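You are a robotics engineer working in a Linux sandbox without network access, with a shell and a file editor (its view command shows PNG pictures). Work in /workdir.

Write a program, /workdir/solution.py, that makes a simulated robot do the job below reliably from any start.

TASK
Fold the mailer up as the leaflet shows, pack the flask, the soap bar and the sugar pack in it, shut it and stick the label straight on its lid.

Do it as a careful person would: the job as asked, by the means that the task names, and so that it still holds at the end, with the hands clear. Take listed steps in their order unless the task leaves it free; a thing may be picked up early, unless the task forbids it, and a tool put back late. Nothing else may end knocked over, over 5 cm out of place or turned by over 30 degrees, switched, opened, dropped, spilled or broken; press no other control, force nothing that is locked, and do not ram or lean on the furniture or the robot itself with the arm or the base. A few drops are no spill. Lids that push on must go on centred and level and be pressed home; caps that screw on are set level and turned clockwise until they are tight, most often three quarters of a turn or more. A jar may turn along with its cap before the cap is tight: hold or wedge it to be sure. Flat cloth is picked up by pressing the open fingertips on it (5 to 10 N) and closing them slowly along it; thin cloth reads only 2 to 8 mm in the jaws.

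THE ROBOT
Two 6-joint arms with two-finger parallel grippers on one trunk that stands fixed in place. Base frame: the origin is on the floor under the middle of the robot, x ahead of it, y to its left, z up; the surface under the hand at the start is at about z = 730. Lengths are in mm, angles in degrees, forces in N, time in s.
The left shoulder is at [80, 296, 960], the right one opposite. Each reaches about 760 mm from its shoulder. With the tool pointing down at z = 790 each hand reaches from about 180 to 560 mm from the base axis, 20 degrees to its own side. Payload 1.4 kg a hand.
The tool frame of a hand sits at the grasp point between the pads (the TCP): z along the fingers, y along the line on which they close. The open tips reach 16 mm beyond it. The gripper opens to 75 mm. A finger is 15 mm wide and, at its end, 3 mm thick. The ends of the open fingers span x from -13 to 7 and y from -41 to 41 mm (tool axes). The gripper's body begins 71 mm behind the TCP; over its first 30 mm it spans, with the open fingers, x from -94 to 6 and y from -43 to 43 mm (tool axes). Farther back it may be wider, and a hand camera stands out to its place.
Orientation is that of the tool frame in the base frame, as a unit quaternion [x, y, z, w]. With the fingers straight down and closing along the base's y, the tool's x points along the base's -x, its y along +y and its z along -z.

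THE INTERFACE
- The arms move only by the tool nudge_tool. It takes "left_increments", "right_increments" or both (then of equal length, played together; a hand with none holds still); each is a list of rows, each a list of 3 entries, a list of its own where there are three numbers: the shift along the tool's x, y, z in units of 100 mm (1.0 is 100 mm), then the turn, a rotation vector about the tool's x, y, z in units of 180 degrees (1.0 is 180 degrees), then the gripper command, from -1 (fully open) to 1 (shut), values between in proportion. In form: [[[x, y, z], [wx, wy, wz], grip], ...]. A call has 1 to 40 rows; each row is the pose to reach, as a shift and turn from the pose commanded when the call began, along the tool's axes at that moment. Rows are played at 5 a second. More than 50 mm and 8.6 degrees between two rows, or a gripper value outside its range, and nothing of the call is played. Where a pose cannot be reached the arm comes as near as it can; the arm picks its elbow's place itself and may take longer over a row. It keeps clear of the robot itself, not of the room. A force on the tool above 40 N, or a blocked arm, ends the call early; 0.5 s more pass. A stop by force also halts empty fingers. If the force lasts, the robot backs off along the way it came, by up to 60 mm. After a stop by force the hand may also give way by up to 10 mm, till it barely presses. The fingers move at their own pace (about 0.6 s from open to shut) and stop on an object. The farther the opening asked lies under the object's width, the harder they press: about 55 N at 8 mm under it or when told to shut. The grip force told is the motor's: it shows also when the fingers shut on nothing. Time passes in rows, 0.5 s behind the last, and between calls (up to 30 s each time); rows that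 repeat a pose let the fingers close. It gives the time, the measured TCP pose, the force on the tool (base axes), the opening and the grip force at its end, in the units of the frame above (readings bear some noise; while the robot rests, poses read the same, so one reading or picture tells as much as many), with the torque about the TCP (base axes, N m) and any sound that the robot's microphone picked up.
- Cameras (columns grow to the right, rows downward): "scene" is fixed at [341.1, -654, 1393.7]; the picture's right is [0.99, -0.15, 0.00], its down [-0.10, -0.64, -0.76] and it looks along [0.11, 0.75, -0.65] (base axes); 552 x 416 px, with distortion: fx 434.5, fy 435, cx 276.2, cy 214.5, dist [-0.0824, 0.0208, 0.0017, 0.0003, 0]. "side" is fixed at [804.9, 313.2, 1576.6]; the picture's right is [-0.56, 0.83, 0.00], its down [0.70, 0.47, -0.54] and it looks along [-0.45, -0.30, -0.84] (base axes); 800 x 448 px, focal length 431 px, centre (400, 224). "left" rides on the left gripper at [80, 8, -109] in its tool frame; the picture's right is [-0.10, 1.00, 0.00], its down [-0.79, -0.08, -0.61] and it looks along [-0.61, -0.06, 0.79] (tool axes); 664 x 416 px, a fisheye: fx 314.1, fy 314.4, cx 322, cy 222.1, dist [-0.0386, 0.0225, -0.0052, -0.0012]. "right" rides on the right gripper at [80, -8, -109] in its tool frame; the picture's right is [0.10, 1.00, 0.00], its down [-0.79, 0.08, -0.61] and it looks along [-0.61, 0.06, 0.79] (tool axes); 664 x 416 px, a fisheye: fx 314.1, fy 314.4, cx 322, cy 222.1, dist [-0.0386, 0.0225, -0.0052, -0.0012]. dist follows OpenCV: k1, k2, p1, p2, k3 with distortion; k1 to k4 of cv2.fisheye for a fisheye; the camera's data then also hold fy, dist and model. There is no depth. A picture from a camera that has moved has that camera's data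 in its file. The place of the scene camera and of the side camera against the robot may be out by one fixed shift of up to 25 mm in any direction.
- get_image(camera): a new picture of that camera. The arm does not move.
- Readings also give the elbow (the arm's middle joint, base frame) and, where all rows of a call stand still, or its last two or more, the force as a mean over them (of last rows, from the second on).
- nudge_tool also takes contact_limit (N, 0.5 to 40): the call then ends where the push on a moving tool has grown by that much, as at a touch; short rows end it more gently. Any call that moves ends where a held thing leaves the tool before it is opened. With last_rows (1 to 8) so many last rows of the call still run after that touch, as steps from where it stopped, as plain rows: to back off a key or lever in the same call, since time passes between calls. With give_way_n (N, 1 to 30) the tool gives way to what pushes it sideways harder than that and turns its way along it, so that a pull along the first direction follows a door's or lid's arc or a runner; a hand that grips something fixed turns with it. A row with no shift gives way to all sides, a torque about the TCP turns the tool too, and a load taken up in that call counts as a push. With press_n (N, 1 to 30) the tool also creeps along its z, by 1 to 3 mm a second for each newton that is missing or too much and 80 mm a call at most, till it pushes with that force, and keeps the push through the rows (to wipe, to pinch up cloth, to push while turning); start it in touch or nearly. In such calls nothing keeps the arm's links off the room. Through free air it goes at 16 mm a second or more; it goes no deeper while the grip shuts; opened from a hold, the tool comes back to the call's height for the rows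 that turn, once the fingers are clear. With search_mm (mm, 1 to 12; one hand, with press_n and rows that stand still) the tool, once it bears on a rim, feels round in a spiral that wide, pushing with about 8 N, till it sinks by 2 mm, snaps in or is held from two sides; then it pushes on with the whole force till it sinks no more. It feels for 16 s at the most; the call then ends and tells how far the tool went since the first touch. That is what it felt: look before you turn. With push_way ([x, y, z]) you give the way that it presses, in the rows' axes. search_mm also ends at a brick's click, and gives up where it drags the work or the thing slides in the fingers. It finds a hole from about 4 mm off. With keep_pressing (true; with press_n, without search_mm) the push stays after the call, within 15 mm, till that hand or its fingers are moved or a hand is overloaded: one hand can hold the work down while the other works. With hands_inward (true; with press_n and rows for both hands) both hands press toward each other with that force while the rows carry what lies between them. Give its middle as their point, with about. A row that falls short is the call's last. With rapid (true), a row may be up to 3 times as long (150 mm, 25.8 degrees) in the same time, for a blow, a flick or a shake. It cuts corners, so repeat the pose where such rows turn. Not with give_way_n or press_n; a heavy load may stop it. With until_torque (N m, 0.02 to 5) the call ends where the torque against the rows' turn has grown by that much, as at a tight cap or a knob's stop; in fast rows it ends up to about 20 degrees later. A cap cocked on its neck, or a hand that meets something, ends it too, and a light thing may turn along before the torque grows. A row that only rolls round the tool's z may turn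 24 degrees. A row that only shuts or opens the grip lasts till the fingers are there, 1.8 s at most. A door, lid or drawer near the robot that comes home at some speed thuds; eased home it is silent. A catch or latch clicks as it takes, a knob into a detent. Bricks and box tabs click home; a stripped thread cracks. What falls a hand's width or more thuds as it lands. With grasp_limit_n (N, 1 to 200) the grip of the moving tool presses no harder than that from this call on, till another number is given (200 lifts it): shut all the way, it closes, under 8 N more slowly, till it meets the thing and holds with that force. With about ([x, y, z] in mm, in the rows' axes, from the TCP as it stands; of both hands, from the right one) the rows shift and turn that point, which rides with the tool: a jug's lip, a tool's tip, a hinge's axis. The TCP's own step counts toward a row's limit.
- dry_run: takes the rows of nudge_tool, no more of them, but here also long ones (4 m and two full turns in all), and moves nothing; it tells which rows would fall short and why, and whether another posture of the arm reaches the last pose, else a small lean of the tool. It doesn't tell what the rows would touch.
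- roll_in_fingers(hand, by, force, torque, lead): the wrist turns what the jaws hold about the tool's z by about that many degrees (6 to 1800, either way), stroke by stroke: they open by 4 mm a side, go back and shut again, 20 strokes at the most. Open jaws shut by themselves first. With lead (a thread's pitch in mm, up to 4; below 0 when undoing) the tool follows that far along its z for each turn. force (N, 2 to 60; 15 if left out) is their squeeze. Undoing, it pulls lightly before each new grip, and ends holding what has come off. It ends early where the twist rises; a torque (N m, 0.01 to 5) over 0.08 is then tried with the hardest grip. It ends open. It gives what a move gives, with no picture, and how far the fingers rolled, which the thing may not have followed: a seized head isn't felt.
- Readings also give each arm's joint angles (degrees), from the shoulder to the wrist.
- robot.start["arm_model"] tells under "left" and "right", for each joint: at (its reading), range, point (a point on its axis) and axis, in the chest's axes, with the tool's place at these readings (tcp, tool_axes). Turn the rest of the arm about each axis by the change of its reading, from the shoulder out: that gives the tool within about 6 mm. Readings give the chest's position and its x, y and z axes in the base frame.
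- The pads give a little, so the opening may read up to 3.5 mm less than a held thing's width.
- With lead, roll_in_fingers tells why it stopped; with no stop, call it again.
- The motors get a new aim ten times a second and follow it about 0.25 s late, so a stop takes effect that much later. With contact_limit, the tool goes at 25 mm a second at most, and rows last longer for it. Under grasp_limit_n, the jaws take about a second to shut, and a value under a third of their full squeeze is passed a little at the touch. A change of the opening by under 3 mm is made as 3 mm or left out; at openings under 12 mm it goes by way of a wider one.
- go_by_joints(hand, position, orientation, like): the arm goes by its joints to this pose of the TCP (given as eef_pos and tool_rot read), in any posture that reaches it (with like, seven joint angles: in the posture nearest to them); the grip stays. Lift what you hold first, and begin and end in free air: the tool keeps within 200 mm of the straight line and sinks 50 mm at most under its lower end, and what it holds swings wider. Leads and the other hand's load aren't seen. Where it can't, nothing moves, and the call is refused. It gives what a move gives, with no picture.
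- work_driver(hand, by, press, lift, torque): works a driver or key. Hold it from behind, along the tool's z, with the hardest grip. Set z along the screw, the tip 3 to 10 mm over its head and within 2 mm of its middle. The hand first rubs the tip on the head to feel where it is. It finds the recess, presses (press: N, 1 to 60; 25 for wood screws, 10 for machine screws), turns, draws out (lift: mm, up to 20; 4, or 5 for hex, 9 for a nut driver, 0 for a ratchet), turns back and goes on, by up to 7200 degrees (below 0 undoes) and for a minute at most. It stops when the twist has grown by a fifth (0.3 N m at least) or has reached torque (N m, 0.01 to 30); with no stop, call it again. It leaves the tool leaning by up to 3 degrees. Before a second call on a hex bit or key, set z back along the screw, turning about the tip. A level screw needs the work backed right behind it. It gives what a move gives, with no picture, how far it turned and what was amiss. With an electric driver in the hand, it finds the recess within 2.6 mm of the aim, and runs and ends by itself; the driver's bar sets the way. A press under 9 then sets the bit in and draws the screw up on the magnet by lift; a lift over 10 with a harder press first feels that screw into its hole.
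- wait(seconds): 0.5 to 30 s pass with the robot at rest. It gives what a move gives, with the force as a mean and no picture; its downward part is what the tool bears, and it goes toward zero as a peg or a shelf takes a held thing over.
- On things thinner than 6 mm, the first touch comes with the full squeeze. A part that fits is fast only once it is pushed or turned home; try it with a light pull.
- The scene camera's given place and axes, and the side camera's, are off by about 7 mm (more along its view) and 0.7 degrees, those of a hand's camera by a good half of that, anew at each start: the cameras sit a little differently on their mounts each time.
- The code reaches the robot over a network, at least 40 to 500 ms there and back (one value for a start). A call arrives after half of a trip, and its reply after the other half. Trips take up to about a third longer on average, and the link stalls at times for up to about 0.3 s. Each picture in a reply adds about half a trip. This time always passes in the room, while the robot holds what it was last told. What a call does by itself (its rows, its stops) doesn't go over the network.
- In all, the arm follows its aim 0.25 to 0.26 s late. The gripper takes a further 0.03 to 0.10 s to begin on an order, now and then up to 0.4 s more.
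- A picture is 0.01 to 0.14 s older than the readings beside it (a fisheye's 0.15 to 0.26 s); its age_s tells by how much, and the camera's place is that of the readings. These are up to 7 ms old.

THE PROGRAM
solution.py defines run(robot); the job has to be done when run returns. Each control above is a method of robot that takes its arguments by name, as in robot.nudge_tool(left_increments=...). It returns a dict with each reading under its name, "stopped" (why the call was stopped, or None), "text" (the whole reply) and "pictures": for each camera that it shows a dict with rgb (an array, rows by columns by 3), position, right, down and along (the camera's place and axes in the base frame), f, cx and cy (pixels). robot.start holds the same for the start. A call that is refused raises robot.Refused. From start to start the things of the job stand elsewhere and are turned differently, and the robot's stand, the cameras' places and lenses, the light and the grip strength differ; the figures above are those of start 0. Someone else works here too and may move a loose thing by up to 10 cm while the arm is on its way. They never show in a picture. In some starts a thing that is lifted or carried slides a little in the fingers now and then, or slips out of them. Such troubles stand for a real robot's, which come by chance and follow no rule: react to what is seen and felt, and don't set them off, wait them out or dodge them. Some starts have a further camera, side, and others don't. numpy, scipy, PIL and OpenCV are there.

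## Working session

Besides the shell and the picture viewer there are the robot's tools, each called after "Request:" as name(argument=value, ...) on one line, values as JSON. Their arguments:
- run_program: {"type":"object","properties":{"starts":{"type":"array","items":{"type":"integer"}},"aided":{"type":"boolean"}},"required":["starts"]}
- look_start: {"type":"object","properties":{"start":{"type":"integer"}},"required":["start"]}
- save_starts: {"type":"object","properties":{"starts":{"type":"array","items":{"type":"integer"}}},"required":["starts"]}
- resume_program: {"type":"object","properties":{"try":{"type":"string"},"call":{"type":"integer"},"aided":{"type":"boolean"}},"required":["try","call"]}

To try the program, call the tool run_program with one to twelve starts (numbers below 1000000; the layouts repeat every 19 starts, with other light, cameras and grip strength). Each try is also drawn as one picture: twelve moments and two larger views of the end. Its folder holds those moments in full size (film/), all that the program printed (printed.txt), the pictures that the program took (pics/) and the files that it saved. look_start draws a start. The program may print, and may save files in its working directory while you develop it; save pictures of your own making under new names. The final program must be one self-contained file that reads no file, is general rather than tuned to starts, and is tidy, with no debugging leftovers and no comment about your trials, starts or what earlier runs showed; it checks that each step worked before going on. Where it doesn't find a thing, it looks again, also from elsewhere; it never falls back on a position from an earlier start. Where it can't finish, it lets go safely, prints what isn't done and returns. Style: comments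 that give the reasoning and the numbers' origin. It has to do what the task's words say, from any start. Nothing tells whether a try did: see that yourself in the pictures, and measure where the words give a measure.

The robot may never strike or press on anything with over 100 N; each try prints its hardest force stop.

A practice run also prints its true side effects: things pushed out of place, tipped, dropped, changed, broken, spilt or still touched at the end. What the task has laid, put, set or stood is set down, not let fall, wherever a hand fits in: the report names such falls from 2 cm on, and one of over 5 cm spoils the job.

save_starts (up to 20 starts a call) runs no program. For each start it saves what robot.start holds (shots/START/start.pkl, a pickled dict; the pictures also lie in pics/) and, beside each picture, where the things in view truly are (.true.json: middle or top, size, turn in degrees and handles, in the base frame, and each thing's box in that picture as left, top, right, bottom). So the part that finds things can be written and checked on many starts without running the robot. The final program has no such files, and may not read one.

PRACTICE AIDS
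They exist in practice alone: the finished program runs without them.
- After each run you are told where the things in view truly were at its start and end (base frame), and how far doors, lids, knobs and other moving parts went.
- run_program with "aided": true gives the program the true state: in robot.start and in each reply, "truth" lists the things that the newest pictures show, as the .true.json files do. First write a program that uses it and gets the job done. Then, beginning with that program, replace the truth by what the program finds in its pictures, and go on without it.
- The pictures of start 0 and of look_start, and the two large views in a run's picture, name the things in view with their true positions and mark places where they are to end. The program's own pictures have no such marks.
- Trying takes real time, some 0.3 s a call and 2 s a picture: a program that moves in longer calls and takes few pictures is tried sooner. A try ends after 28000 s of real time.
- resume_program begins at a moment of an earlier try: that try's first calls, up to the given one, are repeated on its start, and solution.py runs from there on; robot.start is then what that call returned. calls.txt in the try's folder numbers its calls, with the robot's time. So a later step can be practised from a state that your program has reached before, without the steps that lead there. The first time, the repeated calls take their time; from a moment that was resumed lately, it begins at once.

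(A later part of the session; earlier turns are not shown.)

```bash
cd /workdir && cat src/fold.py exp/h4.py exp/common.py
```

```text
# ---------------------------------------------------------------- folding

SIDES = {'left': -1, 'right': 1}        # the sign of the mailer's X


def sprung(peak):
    """The angle at which a crease comes to rest after it has been folded this far (measured on this card)."""
    return max(0.58 * (peak - 11), 0)


class Folder(Bot):
    """The steps that fold the blank."""

    def at(self, p, R, point=TIP):
        """The hand's pose with this point of the tool at p; p and R are in the mailer's frame."""
        return self.tracker.M @ pose(p, R) @ pose(-np.asarray(point, float))

    def dwell(self):
        """A crease takes its full set in about ten seconds."""
        self.read(self.robot.wait(seconds=12))

    def against(self, name, angles, spot, R):
        """The pose in which the shut fingers just touch a panel's outer face, their tips at this spot of it."""
        P = panel_poses(self.tracker.M, {**self.tracker.angles, **angles})[name]
        T = pose(apply(P, [*spot, 0]), self.tracker.M[:3, :3] @ R) @ pose(-TIP)
        points = apply(inv(P) @ T, both(FINGER, 0))
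        return pose(-points[inside(PANELS[name].outline, points), 2].max() * P[:3, 2]) @ T

    # ------------------------------------------------------------ one hand folds a panel that lies on the table

    def prise_pose(self, name, along, way, pitch, behind, tilt, opening, height=2):
        """The inner fingertip on the parent panel, `behind` the crease, with the hand tilted about it."""
        panel = PANELS[name]
        R = upright(np.degrees(np.arctan2(*way * panel.axis[1::-1])), pitch, way * tilt)
        tip = [5 if pitch else 0, -np.sign(R[:, 1] @ panel.out) * opening / 2, 16]
        return self.at(panel.at * [1, 1, 0] - behind * panel.out + along * panel.axis + height * UP, R, tip), tip

    def prise_plan(self, name, peak, tilt):
        """Where the inner finger stands, and the steps of one pass: tilt, jaw opening there, opening asked."""
        panel, rest = PANELS[name], max(self.tracker.angles[name], 0)
        length = ((panel.outline - panel.at[:2]) @ panel.out[:2]).max()
        # The jaws open 75 mm; 5 mm are left beside the edge. The panel stops where its edge meets the inner pad.
        behind = max(min(70 - length * cos(rest), length * cos(180 - peak + tilt) / cos(tilt) + 3), 7)
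        peak = min(peak, 180 + tilt - np.degrees(np.arccos(behind * cos(tilt) / length)))
        shut = (CARD + behind * sin(peak)) / sin(180 - peak + tilt)
        edge, high = behind + length * cos(rest), length * sin(rest)
        # Under about 36 degrees to the jaws' line the edge sticks to the pad and is lifted by the tilt alone;
        # beyond that it slides up the pad as the jaws close.
        if rest > 36:
            # The tilt comes before the closing: near the crease the outer tip would need so much force that the inner one slid.
            wide = behind * cos(tilt) + np.sqrt(max((0.7 * length) ** 2 - (behind * sin(tilt)) ** 2, 0))
            steps = [(0, min(edge, behind + 14), 0), (tilt, wide, 0), (tilt, shut, 0)]
        else:
            rise = min(high + behind * sin(tilt), length)
            slant = np.degrees(np.arcsin(rise / length))
            steps = [(0 if rest > 8 else -3, edge, 18), (tilt, behind * cos(tilt) + length * cos(slant) - 2, 14)]
            if slant > 38 and peak > tilt + slant:
                steps.append((tilt, shut, 0))
            else:
                peak = tilt + slant
        return behind, steps, peak

    def prise_options(self, name):
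        middle = (PANELS[name].outline @ PANELS[name].axis[:2]).mean()
        alongs = {'front': (55, -55, 85, -85, 28, -28), 'left inner': (0, 8, -8), 'right inner': (0, 8, -8)}
        return [(hand, along, way, pitch, tilt) for tilt, pitch in ((45, 30), (38, 30), (38, 15), (30, 30), (30, 15), (30, 0))
                for hand in (HANDS[::-1] if 'right' in name else HANDS)
                for along in alongs.get(name, [np.sign(middle) * 86]) for way in (1, -1)]

    def rate_prise(self, name, peak, card, hand, along, way, pitch, tilt):
        behind, steps, _ = self.prise_plan(name, peak, tilt)
        keys = []
        for angle, width, height in ((0, 75, 2), (*steps[-1][:2], 2), (0, 75, 80)):
            T, tip = self.prise_pose(name, along, way, pitch, behind, angle, width, height)
            keys.append((T, width, tip if height == 2 else None))
        return self.rate(hand, keys, cards=[card] * 3) - (45 - tilt) / 100

    def prise(self, name, peak):
        """One pass: press the parent panel with one fingertip and bring the panel up with the other finger."""
        card = self.card({name: 0})
        hand, along, way, pitch, tilt = self.choose(
            self.prise_options(name), lambda *option: self.rate_prise(name, peak, card, *option), f'the {name} panel')
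        behind, steps, peak = self.prise_plan(name, peak, tilt)

        def place(*state):
            return self.prise_pose(name, along, way, pitch, behind, *state)

        self.park(other(hand))
        self.travel(hand, place(0, 75, 80)[0], 75)
        self.look(hand)
        T, tip = place(steps[0][0], 75)
        self.creep(hand, T, 36 * UP)
        self.go(hand, T, push=PRESS, point=tip)
        for k, (angle, width, squeeze) in enumerate(steps):
            T, tip = place(angle, width)
            self.go(hand, T, opening=[width - squeeze], push=PRESS, point=tip, grasp_limit_n=14,
                    speed=10 if squeeze and k else 5, hold=1 if k else 5)
        self.dwell()
        T, tip = place(tilt / 2, 75)
        self.go(hand, place(tilt, max(width, 50))[0], T, opening=[max(width, 50), 75], push=PRESS / 2, point=tip, speed=8, hold=0)
        self.go(hand, place(10, 75, 10)[0], place(0, 75, 80)[0])
        self.look(hand, moved=8, changed={name: sprung(peak)})

    def fold_flat(self, name, least, peak):
        """Fold a panel, pass by pass, till it stays at the least angle or more."""
        for _ in range(12):
            if self.tracker.angles[name] >= least:
                return
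            self.prise(name, peak)
        raise Failure(f'the {name} panel does not stay up')

    # ------------------------------------------------------------ pinching a panel that stands

    def pinch_pose(self, name, spot, heading, flip, angles=None):
        """The pads on this spot of a panel, with the fingers pointing along this heading in the flat blank.
        Flip (1 or -1) picks the side of the camera."""
        P = panel_poses(self.tracker.M, {**self.tracker.angles, **(angles or {})})[name]
        y, z = np.array([0, 0, flip]), np.array([cos(heading), sin(heading), 0])
        return P @ pose([*spot, CARD / 2], np.array([np.cross(y, z), y, z]).T) @ pose([0, 0, -8])

    def pinch(self, hand, place, opening=40, force=55, back=65, aside=0, push=None):
        """Close the jaws on card at the pose that place() gives once the hand has had a look.
        For card that leans, they come in this far aside, along the mailer's X."""
        self.travel(hand, place() @ pose([0, 0, -back]), opening)
        self.look(hand, moved=2)
        T = place()
        self.creep(hand, pose(aside * self.tracker.M[:3, 0]) @ T, -50 * T[:3, 2])
        if push is not None:
            self.go(hand, T, push=push / 3)
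        self.go(hand, T, opening=[0], grasp_limit_n=force, speed=10, hold=4, push=push)
        if self.arms[hand].width < 1:
            raise Failure(f'the {hand} hand has missed the card')

    def let_go(self, hand, opening=35, back=65):
        T = self.here(hand)
        if self.arms[hand].push.any():
            self.go(hand, T)
        self.go(hand, T, opening=[opening], speed=10)
        self.go(hand, T @ pose([0, 0, -back]))

    def hold_front(self, holder):
        """Hold the front wall, and by it the blank, at the holder's own end."""
        s = SIDES[holder]

        def place(X, pitch):
            return self.pinch_pose('front', (s * X, -104), 90 + s * pitch, -s)

        def rating(*option):
            return self.rate(holder, [(place(*option), 40), (place(*option) @ pose([0, 0, -65]), 40)], cards=[self.card()] * 2)

        option = self.choose([(72, 34), (72, 26), (72, 18)], rating, 'the front wall')
        self.park(other(holder))
        self.pinch(holder, lambda: place(*option))

    def fold_front_ear(self, side):
        """The shut fingers sweep the ear round. The wall is held, or it would tip inwards and jam the ear on the floor."""
        name, s = side + ' front ear', SIDES[side]

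        def path(bearing, pitch):
            R = upright(-90 + s * bearing, pitch)
            return [self.against(name, {name: angle}, (s * 136, -98), R) for angle in (-25, 0, 25, 50, 75, 100, 125, 155, 185)]

        def rating(*option):
            poses = path(*option)
            return self.rate(side, [(T, 0) for T in poses[::2] + [pose(45 * UP) @ poses[0]]], self.posture(other(side)))

        option = self.choose([(bearing, pitch) for pitch in (30, 15) for bearing in (90, 60, 120, 30)], rating, f'the {name}')
        self.travel(side, pose(45 * UP) @ path(*option)[0], 0)
        self.look(side, moved=3)
        poses = path(*option)
        self.go(side, poses[0], hold=0)
        self.go(side, *poses[1:], speed=8, hold=15)
        self.go(side, *poses[-2:1:-1], pose(50 * UP) @ poses[2], speed=12)
        self.look(side, moved=3, changed={name: sprung(172)})

    def swing_side(self, side, X, opening, start, *stops):
        """Pinch a side's inner wall at this distance from the middle and lead the side through these sets of
        angles (outer wall, top strip, inner wall). Start gives the set at which it is taken."""
        chain, s = [f'{side} {part}' for part in ('outer', 'top', 'inner')], SIDES[side]

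        def place(pitch, angles):
            return self.pinch_pose(chain[2], (s * X, 0), 90 + s * (90 - pitch), s, dict(zip(chain, angles)))

        def first(pitch):
            return place(pitch, start(*[self.tracker.angles[name] for name in chain]))

        def rating(pitch):
            keys = [(first(pitch) @ pose([0, 0, -80]), opening), (first(pitch), opening)] + [(place(pitch, stop), 3) for stop in stops]
            return self.rate(side, keys, self.posture(other(side)))

        pitch, = self.choose([(10,), (25,), (0,)], rating, f'the {side} side')
        self.pinch(side, lambda: first(pitch), opening, 55, 80)
        last = start(*[self.tracker.angles[name] for name in chain])
        for stop in stops:
            self.go(side, *[place(pitch, row) for row in np.linspace(last, stop, 6)[1:]], speed=8, hold=8,
                    push=-5 * UP if stop[0] < 10 else None)
            last = stop
        self.let_go(side, opening, 80)

    def crease_side(self, side):
        """Swing a side up once, so that a finger can get under it. Then break the crease of the narrow top strip,
        which else stays straight while the soft one beside it takes the bend, and the tabs miss their slots."""
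        chain = [f'{side} {part}' for part in ('outer', 'top', 'inner')]
        self.swing_side(side, 210, 30, lambda *rest: rest, (95, 0, 5), (45, 0, 15))
        self.look(side, moved=4, changed=dict(zip(chain, (42, 0, 25))))
        # The pads now cover the inner wall and the strip, and 3 mm more; the table backs the outer wall.
        self.swing_side(side, 171, 44, lambda outer, top, inner: (outer, top + inner / 2, 0), (4, 105, 0), (85, 30, 0), (45, 45, 0))
        self.look(side, moved=4, changed=dict(zip(chain, (40, 45, 10))))

    def raise_back(self, holder):
        """Swing the back wall up by its standing ears. A wrist turns through only half of the way, and the lid's
        weight would tip the blank if it were let go, so the hands take turns. The holder stays."""
        for hand, start, end in ((other(holder), 0, 52), (holder, 46, 87)):
            s, name = SIDES[hand], hand + ' back ear'

            def place(slant, ear, angle):
                return self.pinch_pose(name, (s * 138, 86), 90 + s * (90 + slant), s, {name: ear, 'back': angle})

            def rating(slant, ear):
                T = place(slant, ear, start)
                return self.rate(hand, [(T @ pose([0, 0, -65]), 30), (T, 30), (place(slant, ear, end), 3)],
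                                 self.posture(other(hand)), [self.card(), self.card(), self.card({'back': end})])

            grip = self.choose([(start + more, ear) for ear in (90, 86) for more in (0, -5, 5, -10)], rating, f'the {name}')
            self.pinch(hand, lambda: place(*grip, self.tracker.angles['back']), 36, aside=s * 45 * cos(self.tracker.angles[name]))
            if hand == holder:
                self.let_go(other(hand), 25)
            M, now = self.tracker.M, self.tracker.angles['back']
            goal = self.site if hand == holder else M
            self.go(hand, *[between(M, goal, t) @ inv(M) @ place(*grip, now + t * (end - now)) for t in np.linspace(0, 1, 7)[1:]],
                    speed=8, push=-2 * UP)
            self.tracker.put(goal)
            self.look(other(holder), moved=8, changed={'back': end - 2, name: grip[1]})

    def side_pose(self, side, Y, Z, pitch):
        """The jaws astride the box's side, with their tips at this place."""
        return self.at([SIDES[side] * 100, Y, Z], upright(-90, pitch))

    def hold_back_ear(self, side):
        """Take over the back wall by this ear. The fingertips stand on the floor and keep the box from sliding."""
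        def rating(pitch):
            T = self.side_pose(side, 16, 6, pitch)
            return self.rate(side, [(T @ pose([0, 0, -90]), 44), (T, 44)], self.posture(other(side)), [self.card()] * 2)

        pitch, = self.choose([(35,), (30,), (25,)], rating, f'the {side} back ear')
        self.pinch(side, lambda: self.side_pose(side, 16, 6, pitch), 44, back=90, push=-10 * UP)
        self.let_go(other(side), 30, 90)
        return pitch

    def draw_down(self, side, wall, pitch):
        """Push an ear's end down to the floor, which draws its wall upright."""
        Y = {'front': -16, 'back': 22}[wall]
        self.go(side, self.here(side))
        self.go(side, self.here(side), self.side_pose(side, Y, 30, pitch), opening=[30, 30], speed=8)
        self.go(side, self.here(side), opening=[0], speed=10, grasp_limit_n=25, hold=4)
        self.go(side, self.side_pose(side, Y, 24, pitch), push=-16 * UP, hold=5)

    # ------------------------------------------------------------ rolling a side

    # The two fingertips' way, as distance from the box's middle and height: the leading one pushes the side up
    # and then folds the inner wall over and down, the other keeps the outer wall upright.
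    ROLL = (((180, 80), (223, 19)), ((117, 81), (160, 20)), ((101, 86), (143, 26)), ((91, 93), (129, 39)), ((80, 90), (115, 45)),
            ((71, 82), (101, 44)), ((62, 66), (102, 34)), ((70, 42), (106, 30)), ((86, 38), (106, 36)), ((99.9, 38), (100, 38)))

    def roll_path(self, side, pitch, Y):
        s, keys = SIDES[side], []
        for lead, trail in self.ROLL:
            across = np.subtract(trail, lead)
            lean = 90 - np.degrees(np.arctan2(across[0], -across[1]))
            X, Z = lead + across / 2
            keys.append((self.at([s * X, Y, Z], upright(-90, pitch, -s * lean)), float(np.linalg.norm(across))))
        return keys

    def roll(self, side):
        def rating(*option):
            keys = self.roll_path(side, *option)
            return self.rate(side, [keys[k] for k in (1, 5, 7, 9)], self.posture(other(side)), [None] * 2 + [self.card({side + ' outer': 90})] * 2)

        option = self.choose([(30, -5), (20, -20), (35, 5)], rating, f'the {side} side')
        T, opening = self.roll_path(side, *option)[0]
        self.travel(side, T @ pose([0, 0, -25]), opening)
        self.look(side, moved=3)
        for k, (T, opening) in enumerate(self.roll_path(side, *option)):
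            self.go(side, T, opening=[opening], speed=6, grasp_limit_n=200, push=-3 * UP if k > 5 else None)

    def press_home(self, side):
        """Press on a rolled side's ridge, harder step by step, till its two tabs have clicked."""
        def place(bearing, lean, Z=66):
            return self.at([SIDES[side] * 99, -4, Z], upright(bearing, 0, lean * cos(bearing)))

        def rating(*option):
            return self.rate(side, [(place(*option), 0, TIP), (place(*option, 120), 0)], cards=[self.card()] * 2)

        option = self.choose([(bearing, lean) for lean in (8, 15) for bearing in (0, 180)], rating, f'the {side} ridge')
        self.travel(side, place(*option, 120), 0)
        self.look(side, moved=3)
        T, before = place(*option), self.clicks
        self.creep(side, T, 36 * UP)
        for force in (8, 12, 16, 20, 25, 30):
            if self.clicks < before + 2:
                self.go(side, T, push=-force * UP, hold=4)
        self.go(side, T)
        self.go(side, place(*option, 120))

    # ------------------------------------------------------------ the lid

    def lid_pose(self, spot, heading, flip, ahead=0):
        """As pinch_pose on the lid, but with the tips at the spot and the jaws' middle this far ahead of the card."""
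        return self.pinch_pose('lid', spot, heading, flip) @ pose([0, flip * ahead, -8])

    def hold_lid(self, hand):
        """Pinch across a flat wing's crease, below the reach of the tuck flap."""
        s = SIDES[hand]

        def place(height, slope, flip):
            return self.lid_pose((s * 74, height), 90 + s * (90 + slope), flip)

        def rating(*option):
            return self.rate(hand, [(place(*option) @ pose([0, 0, -85]), 40), (place(*option), 40)], cards=[self.card()] * 2)

        option = self.choose([(160, 25, s), (168, 25, -s), (160, 15, s), (168, 40, -s)], rating, 'the lid')
        self.park(other(hand))
        self.pinch(hand, lambda: place(*option), back=85)

    def fold_flap(self, hand, name, grips, depth, peak):
        """One finger pushes a flap over and the jaws slide astride the fold; closing, they bring it to the peak angle.
        A grip is the place along the crease, and the fingers' heading and flip."""
        panel, width = PANELS[name], 44
        shut = CARD + depth * np.tan(np.radians(180 - peak))

        def path(along, heading, flip):
            keys = []
            # The leading tip: how far beyond the crease, how far ahead of the lid, and the opening.
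            for beyond, ahead, opening in ((75, -18, width), (38, -18, width), (30, 22, width), (5, 36, width), (-20, 35, width),
                                           (-depth, 35, width), (-depth, shut - CARD / 2, shut), (25, 45, 70)):
                spot = (panel.at + beyond * panel.out + along * np.abs(panel.axis))[:2]
                keys.append((self.lid_pose(spot, heading, flip, ahead - opening / 2), opening))
            return keys

        def rating(*grip):
            keys = path(*grip)
            return self.rate(hand, [keys[k] for k in (0, 1, 5)], self.posture(other(hand)), [self.card()] * 2 + [self.card({name: 140})])

        grip = self.choose(grips, rating, f'the {name}')
        self.travel(hand, *path(*grip)[0])
        self.look(hand, moved=2)
        poses, openings = zip(*path(*grip))
        for k in range(1, 6):
            self.go(hand, poses[k], speed=8)
        self.go(hand, poses[6], opening=[shut if peak < 180 else 0], speed=5, grasp_limit_n=200, hold=4)
        self.dwell()
        self.go(hand, poses[5], poses[7], opening=[width, 70], speed=8)

    def fold_tuck(self, hand):
        s = SIDES[hand]
        self.fold_flap(hand, 'tuck', [(s * X, -90 - s * pitch, s) for pitch in (20, 30, 10) for X in (30, 50)], 45, 180)
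        self.look(hand, moved=4, changed={'tuck': 105, 'lid': 0})

    def fold_wing(self, side):
        s = SIDES[side]
        self.fold_flap(side, side + ' wing', [(Y, 90 + s * (90 + slope), flip * s) for Y, slope, flip in
                                              ((188, 18, -1), (188, 8, -1), (164, 10, 1))], 38, 157)
        self.look(side, moved=4, changed={side + ' wing': 94, 'lid': 0})
def experiment(d):
    aid(); b = upgrade(d.restore()); d.verbose = True
    for h in ('left', 'right', 'scene'): b.look(h, 3)
    b.hold_lid('left'); b.fold_tuck('right'); d.mark('tuck'); b.fold_wing('right'); b.let_go('left', 35, 85); d.mark('wing')
    b.hold_front('right'); b.fold_wing('left'); d.mark('wings')
    b.park('left'); b.look('left'); b.look('scene')

TRUE = {'mailer front wall': 'front', 'mailer back wall': 'back', 'mailer lid': 'lid', 'mailer tuck flap': 'tuck'}
for _s in HANDS: TRUE.update({f'mailer {_s} {a}': f'{_s} {c}' for a, c in (('inner wall', 'inner'), ('outer wall', 'outer'), ('wall top', 'top'), ('front ear', 'front ear'), ('back ear', 'back ear'), ('lid wing', 'wing'))})
MOCK = globals().get('MOCK', False)
def now(d): return {TRUE[k]: v['now'] for k, v in d.truth.items() if k in TRUE}
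def where(b, h, point=TIP): return apply(inv(b.tracker.M) @ b.arms[h].true_pose(), point).round(1)
def tips(b, h): w = b.arms[h].width / 2; return f"{where(b, h, [0, -w, 16])}{where(b, h, [0, w, 16])} f{b.arms[h].squeeze}"
def aided_look(b, name, moved=0, changed=None):
    d = b.robot; tr = b.tracker; p = b.picture(name); tr.loosen(moved, changed or {})
    d.log[-1][3].update(P=tr.P.copy(), x0=tr.x.copy(), changed=changed, true=now(d), fresh=list(d.fresh))
    if not MOCK:
        for k, v in now(d).items(): tr.expect(tr.block['mailer'][6 + CREASES.index(k)], v, 0.3)
    n = tr.observe(name, p)
    if changed or d.verbose or not n: d.say('look', name, n, getattr(p, 'fit', [0, 0])[1], tr.x[tr.block['mailer'][[0, 1, 5]]].round(1), {k: round(v) for k, v in (changed or {}).items()}, d.angles())
    return n
def aid():
    Bot.look = aided_look
    choose, go = Folder.choose, Bot.go
    def chosen(b, options, rating, what):
        o = choose(b, options, rating, what); b.robot.say(what, o, round(rating(*o), 2)); return o
    def went(b, h, *a, **k):
        go(b, h, *a, **k); d = b.robot
        if d.verbose: d.say(h[0], tips(b, h), d.angles())
    Folder.choose, Bot.go = chosen, went
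def upgrade(b):
    """an old saved state in the new classes"""
    b.__class__ = Folder; b.things = getattr(b, 'things', {}); b.clicks = getattr(b, 'clicks', 0)
    for a in b.arms.values(): a.straight = a.chain(STRAIGHT); a.push = a.push if np.shape(getattr(a, 'push', 0)) == (6,) else np.zeros(6); a.adrift = getattr(a, 'adrift', True)
    return b
def here(b, h): return b.arms[h].true_pose(b.arms[h].goal, 0)
```

```bash
cd /workdir && cat src/arm.py src/track.py src/cam.py src/find.py
```

```text
# ---------------------------------------------------------------- the arms

# What lies between a motor reading and the true pose of hand and camera: name, number of values,
# their spread. The task gives "some millimetres and mostly 2 to 6 degrees" for their sum.
ARM_ERRORS = (('zero', 6, (1.5, 1.5, 1.5, 3, 3, 3)),     # joint zeros, degrees
              ('gain', 6, 0.7),                          # degrees per radian of travel
              ('sag', 6, (0.01, 0.05, 0.1, 0.6, 0.6, 0.01)),   # degrees per N m of gravity
              ('play', 6, 0.07),                         # degrees behind the motor, beyond 0.1
              ('foot', 6, (6, 6, 4, 0.8, 0.8, 0.01)),    # the arm's mount on the trunk
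              ('links', 4, 1.2),                         # mm
              ('mount', 6, (3, 3, 4, 0.4, 0.4, 0.4)))    # the camera on the hand
STIFFNESS = np.array([80, 80, 80, 10, 10, 10])            # N m per radian, from force against lag
STRAIGHT = np.array([0, 0, 90, 0, 90, 0.0])               # upper arm upright, the rest pointing ahead
ARM_SPREAD = np.concatenate([np.broadcast_to(s, n) for _, n, s in ARM_ERRORS])
ARM_SPLIT = np.cumsum([n for _, n, _ in ARM_ERRORS])[:-1]


class Arm:
    """Kinematics of one arm, and what it was last told and last read."""
    USED = [0, 1, 3, 4, 5, 6]       # the model's third joint is a dummy

    def __init__(self, start, hand):
        self.hand = hand
        model = start['arm_model'][hand]
        chest = np.array(start['chest position'], float)
        self.at = np.array(model['at'])[self.USED]
        self.range = np.array(model['range'])[self.USED]
        self.point = np.array(model['point'])[self.USED] + chest
        self.axis = unit(np.array(model['axis'])[self.USED])
        self.home = pose(model['tcp'] + chest, Rotation.from_matrix(np.array(model['tool_axes']).T).as_matrix())
        self.lens = inv(self.home) @ Picture(start['pictures'][hand]).given
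        self.errors = np.zeros(len(ARM_SPREAD))
        self.q = self.at.copy()             # motor readings
        self.told = self.at.copy()          # the command, as joint angles
        self.adrift = True                  # the command is only roughly known
        self.goal = self.at.copy()          # where the last move was meant to end
        self.way = np.zeros(6)              # which way each joint last ran
        # How far each joint stays behind its command, running backwards and forwards (degrees).
        self.lag = np.array([[0.45, 1.55, 1.05, 0.75, 0.78, 0.7], [0.45, 1.25, 0.75, 0.75, 0.78, 0.7]])
        self.opening = self.width = 75.0
        self.squeeze = 0.0
        self.push = np.zeros(6)             # the part of the command that only makes force
        self.straight = self.chain(STRAIGHT)

    def chain(self, q):
        T = np.eye(4)
        points, axes = np.empty((6, 3)), np.empty((6, 3))
        for j in range(6):
            points[j] = T[:3, :3] @ self.point[j] + T[:3, 3]
            axes[j] = T[:3, :3] @ self.axis[j]
            T = T @ turn_about(self.point[j], self.axis[j], q[j] - self.at[j])
        return T @ self.home, points, axes

    def read_pose(self, q):
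        """The pose that the robot itself reckons for these joint angles."""
        return self.chain(q)[0]

    def true_pose(self, q=None, way=None, errors=None):
        q = self.q if q is None else q
        way = self.way if way is None else way
        zero, gain, sag, play, foot, links, _ = np.split(self.errors if errors is None else errors, ARM_SPLIT)
        T, p, a = self.chain(q)
        # Rough link weights (N) are enough: they only shape the sag, whose size is fitted.
        weights = np.array([0, 12, 10, 4.5, 4, 7.5])
        centres = np.array([p[0], (p[1] + p[2]) / 2, (p[2] + p[3]) / 2, p[4], p[5], apply(T, [-38, 0, -100])])
        arms = (np.cumsum((weights[:, None] * centres)[::-1], 0)[::-1] - np.cumsum(weights[::-1])[::-1, None] * p) / 1000
        torque = arms[:, 0] * a[:, 1] - arms[:, 1] * a[:, 0]
        T, p, a = self.chain(q + zero + gain * np.radians(q - self.at) + sag * torque - (0.1 + play) * way)
        T[:3, 3] += links[:3] @ unit(p[2:5] - p[1:4]) + links[3] * a[1]
        return pose(p[0]) @ twist(foot) @ pose(-p[0]) @ T

    def camera(self, q=None, way=None, errors=None):
        errors = self.errors if errors is None else errors
        return self.true_pose(q, way, errors) @ self.lens @ twist(errors[-6:])

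    def give(self, q, force, point):
        """How far the command has to lie beyond q (degrees) for this point of the tool to exert this force."""
        T, p, a = self.chain(q)
        return np.degrees(np.cross(a, apply(T, point) - p) @ force / 1000 / STIFFNESS)

    def inverse(self, T):
        """Joint angles of the faultless arm for pose T, in closed form: a turning base, three
        parallel joints, and two wrist joints whose axes cross."""
        T0, p, a = self.straight
        wrist = np.array([p[4, 0], p[4, 1], p[5, 2]])
        w = apply(T, apply(inv(T0), wrist)) - p[0]
        bearing = np.degrees(np.arctan2(w[1], w[0]))
        R = rot('z', -bearing) @ T[:3, :3] @ T0[:3, :3].T
        dip, swing = np.arctan2(-R[2, 0], R[0, 0]), np.arcsin(np.clip(R[1, 0], -1, 1))
        roll = np.arctan2(-R[1, 2], R[1, 1])
        # In the arm's plane, as complex numbers: forwards is real, upwards imaginary.
        upper, fore, last = [complex(d[0], d[2]) for d in (p[2] - p[1], p[3] - p[2], wrist - p[3])]
        to = complex(np.hypot(w[0], w[1]) - (p[1, 0] - p[0, 0]), w[2] - (p[1, 2] - p[0, 2])) - last * np.exp(-1j * dip)
        cosine = (abs(to) ** 2 - abs(upper) ** 2 - abs(fore) ** 2) / (2 * abs(upper * fore))
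        bend = np.arccos(np.clip(cosine, -1, 1)) - 3 * max(cosine - 1, 0)
        elbow = bend - np.angle(upper / fore)
        shoulder = np.angle((upper + fore * np.exp(-1j * elbow)) / to)
        q = np.degrees([np.radians(bearing) * a[0, 2], shoulder, elbow, dip - shoulder - elbow, swing * a[4, 2], roll * a[5, 0]])
        return wrap(q) + STRAIGHT

    def solve(self, T, rounds=3):
        """Motor angles that truly give pose T; they may lie beyond the joints' ranges."""
        wanted = self.inverse(T)
        q = wanted - self.errors[:6]
        for _ in range(rounds if self.leeway(q) > -10 else 0):
            q = q + wrap(wanted - self.inverse(self.true_pose(q, 0)))
        return q

    def leeway(self, q):
        """Degrees to the nearest joint limit, less the friction lead; the elbow is straight at 14."""
        return min((q - self.range[:, 0]).min() - 2, (self.range[:, 1] - q).min() - 2, q[2] - 24)

    def take_reading(self, reply):
        q = np.array(reply[self.hand + '_joint angles'], float)[self.USED]
        self.way = np.clip(self.way + (q - self.q) / 0.15, -1, 1)
        self.q = q
        self.width = reply[self.hand + '_grip_width']
        self.squeeze = reply[self.hand + '_grip_force']
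        self.force = np.array(reply[self.hand + '_force'], float)


# ---------------------------------------------------------------- following the mailer in pictures

def profiles(image, uv, normals, offsets):
    """Image values along a line through each pixel."""
    grid = (uv[:, None] + normals[:, None] * offsets[None, :, None]).astype(np.float32)
    return cv2.remap(image, grid[..., 0], grid[..., 1], cv2.INTER_LINEAR, borderMode=cv2.BORDER_REPLICATE)


CARD_COLOUR = np.array([190, 161, 117], np.float32)      # lit card, after white balance


def balance(picture, pts):
    """White-balance a picture on the card, which is expected at most of these points."""
    uv, ok = picture.project(pts)
    colours = cv2.blur(picture.rgb, (3, 3))[uv[ok, 1].astype(int), uv[ok, 0].astype(int)] + 1.0
    warmth = np.log(colours[:, 0] / colours[:, 2])
    # Whatever the cast, card is this warm; table and hands are 0.4 colder than the card.
    colours = colours[(warmth > 0.2) & (warmth < 0.75) & (colours[:, 1] > 50)]
    gains = np.ones(3)
    if len(colours) > 20:
        colours = colours[colours[:, 1] >= np.median(colours[:, 1])]
        gains = CARD_COLOUR / np.median(colours, 0)
    picture.colour = picture.rgb * gains.astype(np.float32)


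class Tracker:
    """A Kalman filter over the arms' errors, the fixed cameras' errors and the mailer's state."""

    def __init__(self, arms):
        self.arms = arms
        spreads = {'left': ARM_SPREAD, 'right': ARM_SPREAD,
                   'scene': [14, 14, 16, 0.7, 0.7, 0.7], 'side': [14, 14, 16, 0.7, 0.7, 0.7],
                   'mailer': [100, 100, 0.01, 0.01, 0.01, 20] + [0.01] * len(CREASES)}
        ends = np.cumsum([len(s) for s in spreads.values()])
        self.block = {name: np.arange(end - len(s), end) for (name, s), end in zip(spreads.items(), ends)}
        self.x = np.zeros(ends[-1])
        self.P = np.diag(np.concatenate(list(spreads.values())) ** 2)

    @staticmethod
    def unpack(y):
        M = pose([y[0], y[1], TABLE + y[2]], rot('z', y[5]) @ from_rotvec(np.radians([y[3], y[4], 0])))
        return M, dict(zip(CREASES, y[6:]))

    @property
    def M(self):
        return self.unpack(self.x[self.block['mailer']])[0]

    @property
    def angles(self):
        return self.unpack(self.x[self.block['mailer']])[1]

    def expect(self, index, value, spread):
        """Forget what was known of one number of the state."""
        self.P[index, :] = self.P[:, index] = 0
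        self.P[index, index] = spread ** 2
        self.x[index] = value

    def put(self, M):
        """The mailer has been moved to this pose."""
        self.x[self.block['mailer'][[0, 1, 5]]] = *M[:2, 3], np.degrees(np.arctan2(M[1, 0], M[0, 0]))

    def loosen(self, moved, changed):
        mailer = self.block['mailer']
        self.P[mailer[[0, 1, 5]], mailer[[0, 1, 5]]] += np.array([moved, moved, moved / 2]) ** 2
        for crease, angle in changed.items():
            self.expect(mailer[6 + CREASES.index(crease)], angle, 8)

    def camera(self, name, picture):
        """The camera's expected pose, and how it changes with the state."""
        block = self.block[name]
        H = np.zeros((6, len(self.x)))
        if name in HANDS:
            def place(errors):
                return self.arms[name].camera(picture.q, picture.way, errors)
        else:
            def place(errors):
                return picture.given @ twist(errors)
        C = place(self.x[block])
        for i, step in zip(block, np.eye(len(block)) * 0.01):
            H[:, i] = untwist(inv(C) @ place(self.x[block] + step)) / 0.01
        return C, H

    def edge_points(self, y, C, chosen, height):
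        """Border points in the camera's frame; y holds the camera's correction and the mailer's state."""
        poses = np.array(list(panel_poses(*self.unpack(y[6:])).values()))
        T = (inv(C @ twist(y[:6])) @ poses)[EDGE_PANEL[chosen]]
        return np.einsum('nij,nj->ni', T[:, :3], np.c_[EDGE_AT[chosen], height, np.ones(len(chosen))])

    def outline(self, y, C, picture):
        """The border points that should stand against something other than card."""
        poses = panel_poses(*self.unpack(y[6:]))
        T = np.array(list(poses.values()))[EDGE_PANEL]
        camera = C @ twist(y[:6])
        eye = camera[:3, 3]
        above = np.einsum('ni,ni->n', eye - T[:, :3, 3], T[:, :3, 2]) > CARD / 2
        height = np.where(above, CARD, 0)
        pts = np.einsum('nij,nj->ni', T[:, :3], np.c_[EDGE_AT, height, np.ones(len(T))])
        out = np.einsum('nij,nj->ni', T[:, :3, :2], EDGE_OUT)
        uv, ok = picture.project(pts, camera)
        along = unit(picture.project(pts + np.cross(out, T[:, :3, 2]), camera)[0] - uv)
        normal = np.c_[along[:, 1], -along[:, 0]]
        normal *= np.sign(np.einsum('ni,ni->n', picture.project(pts + out, camera)[0] - uv, normal))[:, None]
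        reach = np.linalg.norm(pts - eye, axis=1)
        ok &= first_hit(poses, eye, pts - out * 0.5)[0] > reach - 6
        ok &= first_hit(poses, eye, eye + picture.rays(uv + 2.5 * normal) @ camera[:3, :3].T)[1] < 0
        chosen = np.flatnonzero(ok)
        return chosen, height[chosen], uv[chosen], normal[chosen]

    @staticmethod
    def find_edges(picture, uv, normal, reach):
        """Offsets (px) along the normals to the nearest strong step from card to something else."""
        limit = np.ceil(reach.max()) + 3
        s = np.arange(-limit, limit + 0.1, 0.5)
        colour = profiles(picture.colour, uv, normal, s)
        red, green, blue = np.moveaxis(colour, -1, 0)
        warmth = (red - blue) / (red + blue + 20)
        drop = -2 * gaussian_filter1d(red - 1.1 * blue, 1.5, axis=1, order=1)
        good = (np.roll(warmth, 5, 1) > 0.16) & (np.roll(warmth, -4, 1) < 0.14) & (np.abs(s) <= reach[:, None])
        good &= (np.roll(green, -6, 1) > 62) | (reach[:, None] < 4)
        score = np.where(good, drop, 0) * np.exp(-0.5 * (s / reach[:, None]) ** 2)
        k = np.clip(score.argmax(1), 1, len(s) - 2)
        i = np.arange(len(k))
        a, b, c = drop[i, k - 1], drop[i, k], drop[i, k + 1]
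        return s[k] + 0.5 * np.clip(0.5 * (a - c) / np.minimum(a - 2 * b + c, -1e-6), -1, 1), score[i, k] > 3

    def observe(self, name, picture, seen=None):
        """Fit the model to one picture and take the result into the state. Returns the points that fit.
        The fit begins where the mailer is expected, or at the pose at which it is seen."""
        C, H = self.camera(name, picture)
        picture.T = C if seen is None else self.M @ inv(seen) @ C
        T = np.array(list(panel_poses(self.M, self.angles).values()))[EDGE_PANEL]
        balance(picture, np.einsum('nij,nj->ni', T[:, :3, :2], EDGE_AT - 20 * EDGE_OUT) + T[:, :3, 3])
        mailer = self.block['mailer']
        H = np.vstack([H, np.eye(len(self.x))[mailer]])
        y0 = np.r_[np.zeros(6), self.x[mailer]]
        prior = H @ self.P @ H.T
        if name in HANDS:
            prior[:6, :6] += np.diag([0.4] * 3 + [0.1] * 3) ** 2      # what the arm model leaves over
        firmness = np.linalg.inv(prior)
        y, spread = np.r_[untwist(inv(C) @ picture.T), y0[6:]], prior
        for shrink in (1, 0.6, 0.35, 0.2, 0.1, 0.05, 0.02, 0, 0):
            chosen, height, uv, normal = self.outline(y, C, picture)
            if len(chosen) < 10:
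                return 0
            J = np.array([np.einsum('ni,ni->n', picture.pixels(self.edge_points(y + d, C, chosen, height))[0] - uv, normal)
                          for d in np.eye(len(y)) * 0.01]).T / 0.01
            doubt = np.sqrt(np.einsum('ni,ij,nj->n', J, prior, J))
            reach = np.clip(2 * shrink * np.minimum(doubt, 22), 2, 44)
            offset, found = self.find_edges(picture, uv, normal, reach)
            step = np.zeros(len(y))
            for _ in range(6):
                # Neighbouring points share their errors, so each counts as if it were 1 px uncertain.
                weight = found / (1 + ((offset - J @ step) / (reach / 4)) ** 2) / (reach / 2) ** 2
                spread = np.linalg.inv(J.T @ (J * weight[:, None]) + firmness)
                step = spread @ (J.T @ (weight * offset) - firmness @ (y - y0))
            y = y + step
        fitting = int(np.sum(found & (np.abs(offset - J @ step) < 1)))
        picture.T = C @ twist(y[:6])
        picture.fit = (fitting, len(chosen), (y - y0) @ firmness @ (y - y0), y[:6])
        if fitting < 0.3 * len(chosen):
            return 0
        gain = self.P @ H.T @ firmness
        self.x += gain @ (y - y0)
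        self.P -= gain @ (prior - spread) @ gain.T
        self.P = (self.P + self.P.T) / 2
        for hand in HANDS:
            self.arms[hand].errors = self.x[self.block[hand]]
        return fitting


class Picture:
    """One camera picture with its lens; T is the camera's pose (x right, y down, z along)."""

    def __init__(self, data, T=None):
        self.rgb = np.ascontiguousarray(data['rgb'])
        self.f = np.array([data['f'], data.get('fy', data['f'])], float)
        self.c = np.array([data['cx'], data['cy']], float)
        self.model = data.get('model', 'pinhole')
        self.dist = np.array(data.get('dist', np.zeros(5)), float)
        axes = np.array([data['right'], data['down'], data['along']], float).T
        self.given = pose(data['position'], Rotation.from_matrix(axes).as_matrix())
        self.T = self.given if T is None else T
        self.size = np.array(self.rgb.shape[1::-1])

    def pixels(self, pts):
        """Pixels of points given in the camera's frame, and which of them fall in the picture."""
        x, y, z = np.moveaxis(pts, -1, 0)
        k = self.dist
        if self.model == 'fisheye':
            r = np.hypot(x, y) + 1e-9
            t = np.arctan2(r, z)
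            ok = t < 1.08
            t2 = np.minimum(t, 1.5) ** 2
            s = t * (1 + t2 * (k[0] + t2 * (k[1] + t2 * (k[2] + t2 * k[3])))) / r
            uv = np.stack([x * s, y * s], -1)
        else:
            ok = z > 10
            x, y = x / np.maximum(z, 10), y / np.maximum(z, 10)
            r2 = np.minimum(x * x + y * y, 1.5)
            s = 1 + r2 * (k[0] + r2 * (k[1] + r2 * k[4]))
            uv = np.stack([x * s + 2 * k[2] * x * y + k[3] * (r2 + 2 * x * x),
                           y * s + k[2] * (r2 + 2 * y * y) + 2 * k[3] * x * y], -1)
        uv = uv * self.f + self.c
        return uv, ok & np.all((uv >= 0) & (uv <= self.size - 1), -1)

    def project(self, pts, T=None):
        return self.pixels(apply(inv(self.T if T is None else T), pts))

    def rays(self, uv):
        """Unit rays, in the camera's frame, through these pixels."""
        d = (np.asarray(uv, float) - self.c) / self.f
        k = self.dist
        if self.model == 'fisheye':
            r = np.linalg.norm(d, axis=-1) + 1e-9
            t = r.copy()
            for _ in range(6):
                t2 = t * t
                t = r / (1 + t2 * (k[0] + t2 * (k[1] + t2 * (k[2] + t2 * k[3]))))
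            return np.concatenate([d * (np.sin(t) / r)[..., None], np.cos(t)[..., None]], -1)
        p = np.concatenate([d, np.ones(d.shape[:-1] + (1,))], -1)
        for _ in range(6):
            p[..., :2] -= ((self.pixels(p * 100)[0] - self.c) / self.f - d)
        return p / np.linalg.norm(p, axis=-1, keepdims=True)

    def on_plane(self, uv, z):
        """Where the rays through these pixels meet the level plane at height z."""
        d = self.rays(uv) @ self.T[:3, :3].T
        return self.T[:3, 3] + d * ((z - self.T[2, 3]) / np.minimum(d[..., 2:], -1e-3))

    def sample(self, pts, image=None):
        """The picture's colours at a grid of base-frame points, and which of them it shows."""
        uv, ok = self.project(pts)
        uv = uv.astype(np.float32)
        return cv2.remap(self.rgb if image is None else image, uv[..., 0], uv[..., 1], cv2.INTER_LINEAR), ok


# ---------------------------------------------------------------- finding things

def plane(T, xs, ys):
    """A grid of base-frame points in the xy plane of pose T; its rows follow x, its columns y."""
    x, y = np.meshgrid(xs, ys, indexing='ij')
    return apply(T, np.stack([x, y, 0 * x], -1))


def find_blank(picture):
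    """The flat blank's pose, and the share of it that is seen there: its outline is laid over
    the picture's warm colours, at every place and turn."""
    xs, ys, own = np.arange(-250, 1150, 6), np.arange(-800, 800, 6), np.arange(-330, 331, 6)
    colours, seen = picture.sample(plane(pose([0, 0, TABLE + CARD]), xs, ys), cv2.blur(picture.rgb, (3, 3)))
    red, green, blue = np.moveaxis(colours + 4.0, -1, 0)
    warmth = np.log(red / blue)
    card = (warmth > 0.25) & (warmth < 0.85) & (green > 1.1 * blue) & (red > green)
    votes = (seen * (green > 45) * np.where(card, 1, -1)).astype(np.float32)        # the dark arms have no vote
    best = 0, None
    for yaw in range(-180, 180, 3):
        grid = plane(pose(R=rot('z', -yaw)), own, own)
        shape = np.any([inside(panel.outline, grid) for panel in PANELS.values()], 0).astype(np.float32)
        template = 2 * shape - cv2.dilate(shape, np.ones((9, 9)))
        scores = cv2.matchTemplate(votes, template, cv2.TM_CCORR) / np.abs(template).sum()
        i, j = np.unravel_index(scores.argmax(), scores.shape)
        if scores[i, j] > best[0]:
            best = scores[i, j], pose([xs[i] - own[0], ys[j] - own[0], TABLE], rot('z', yaw))
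    return best
```

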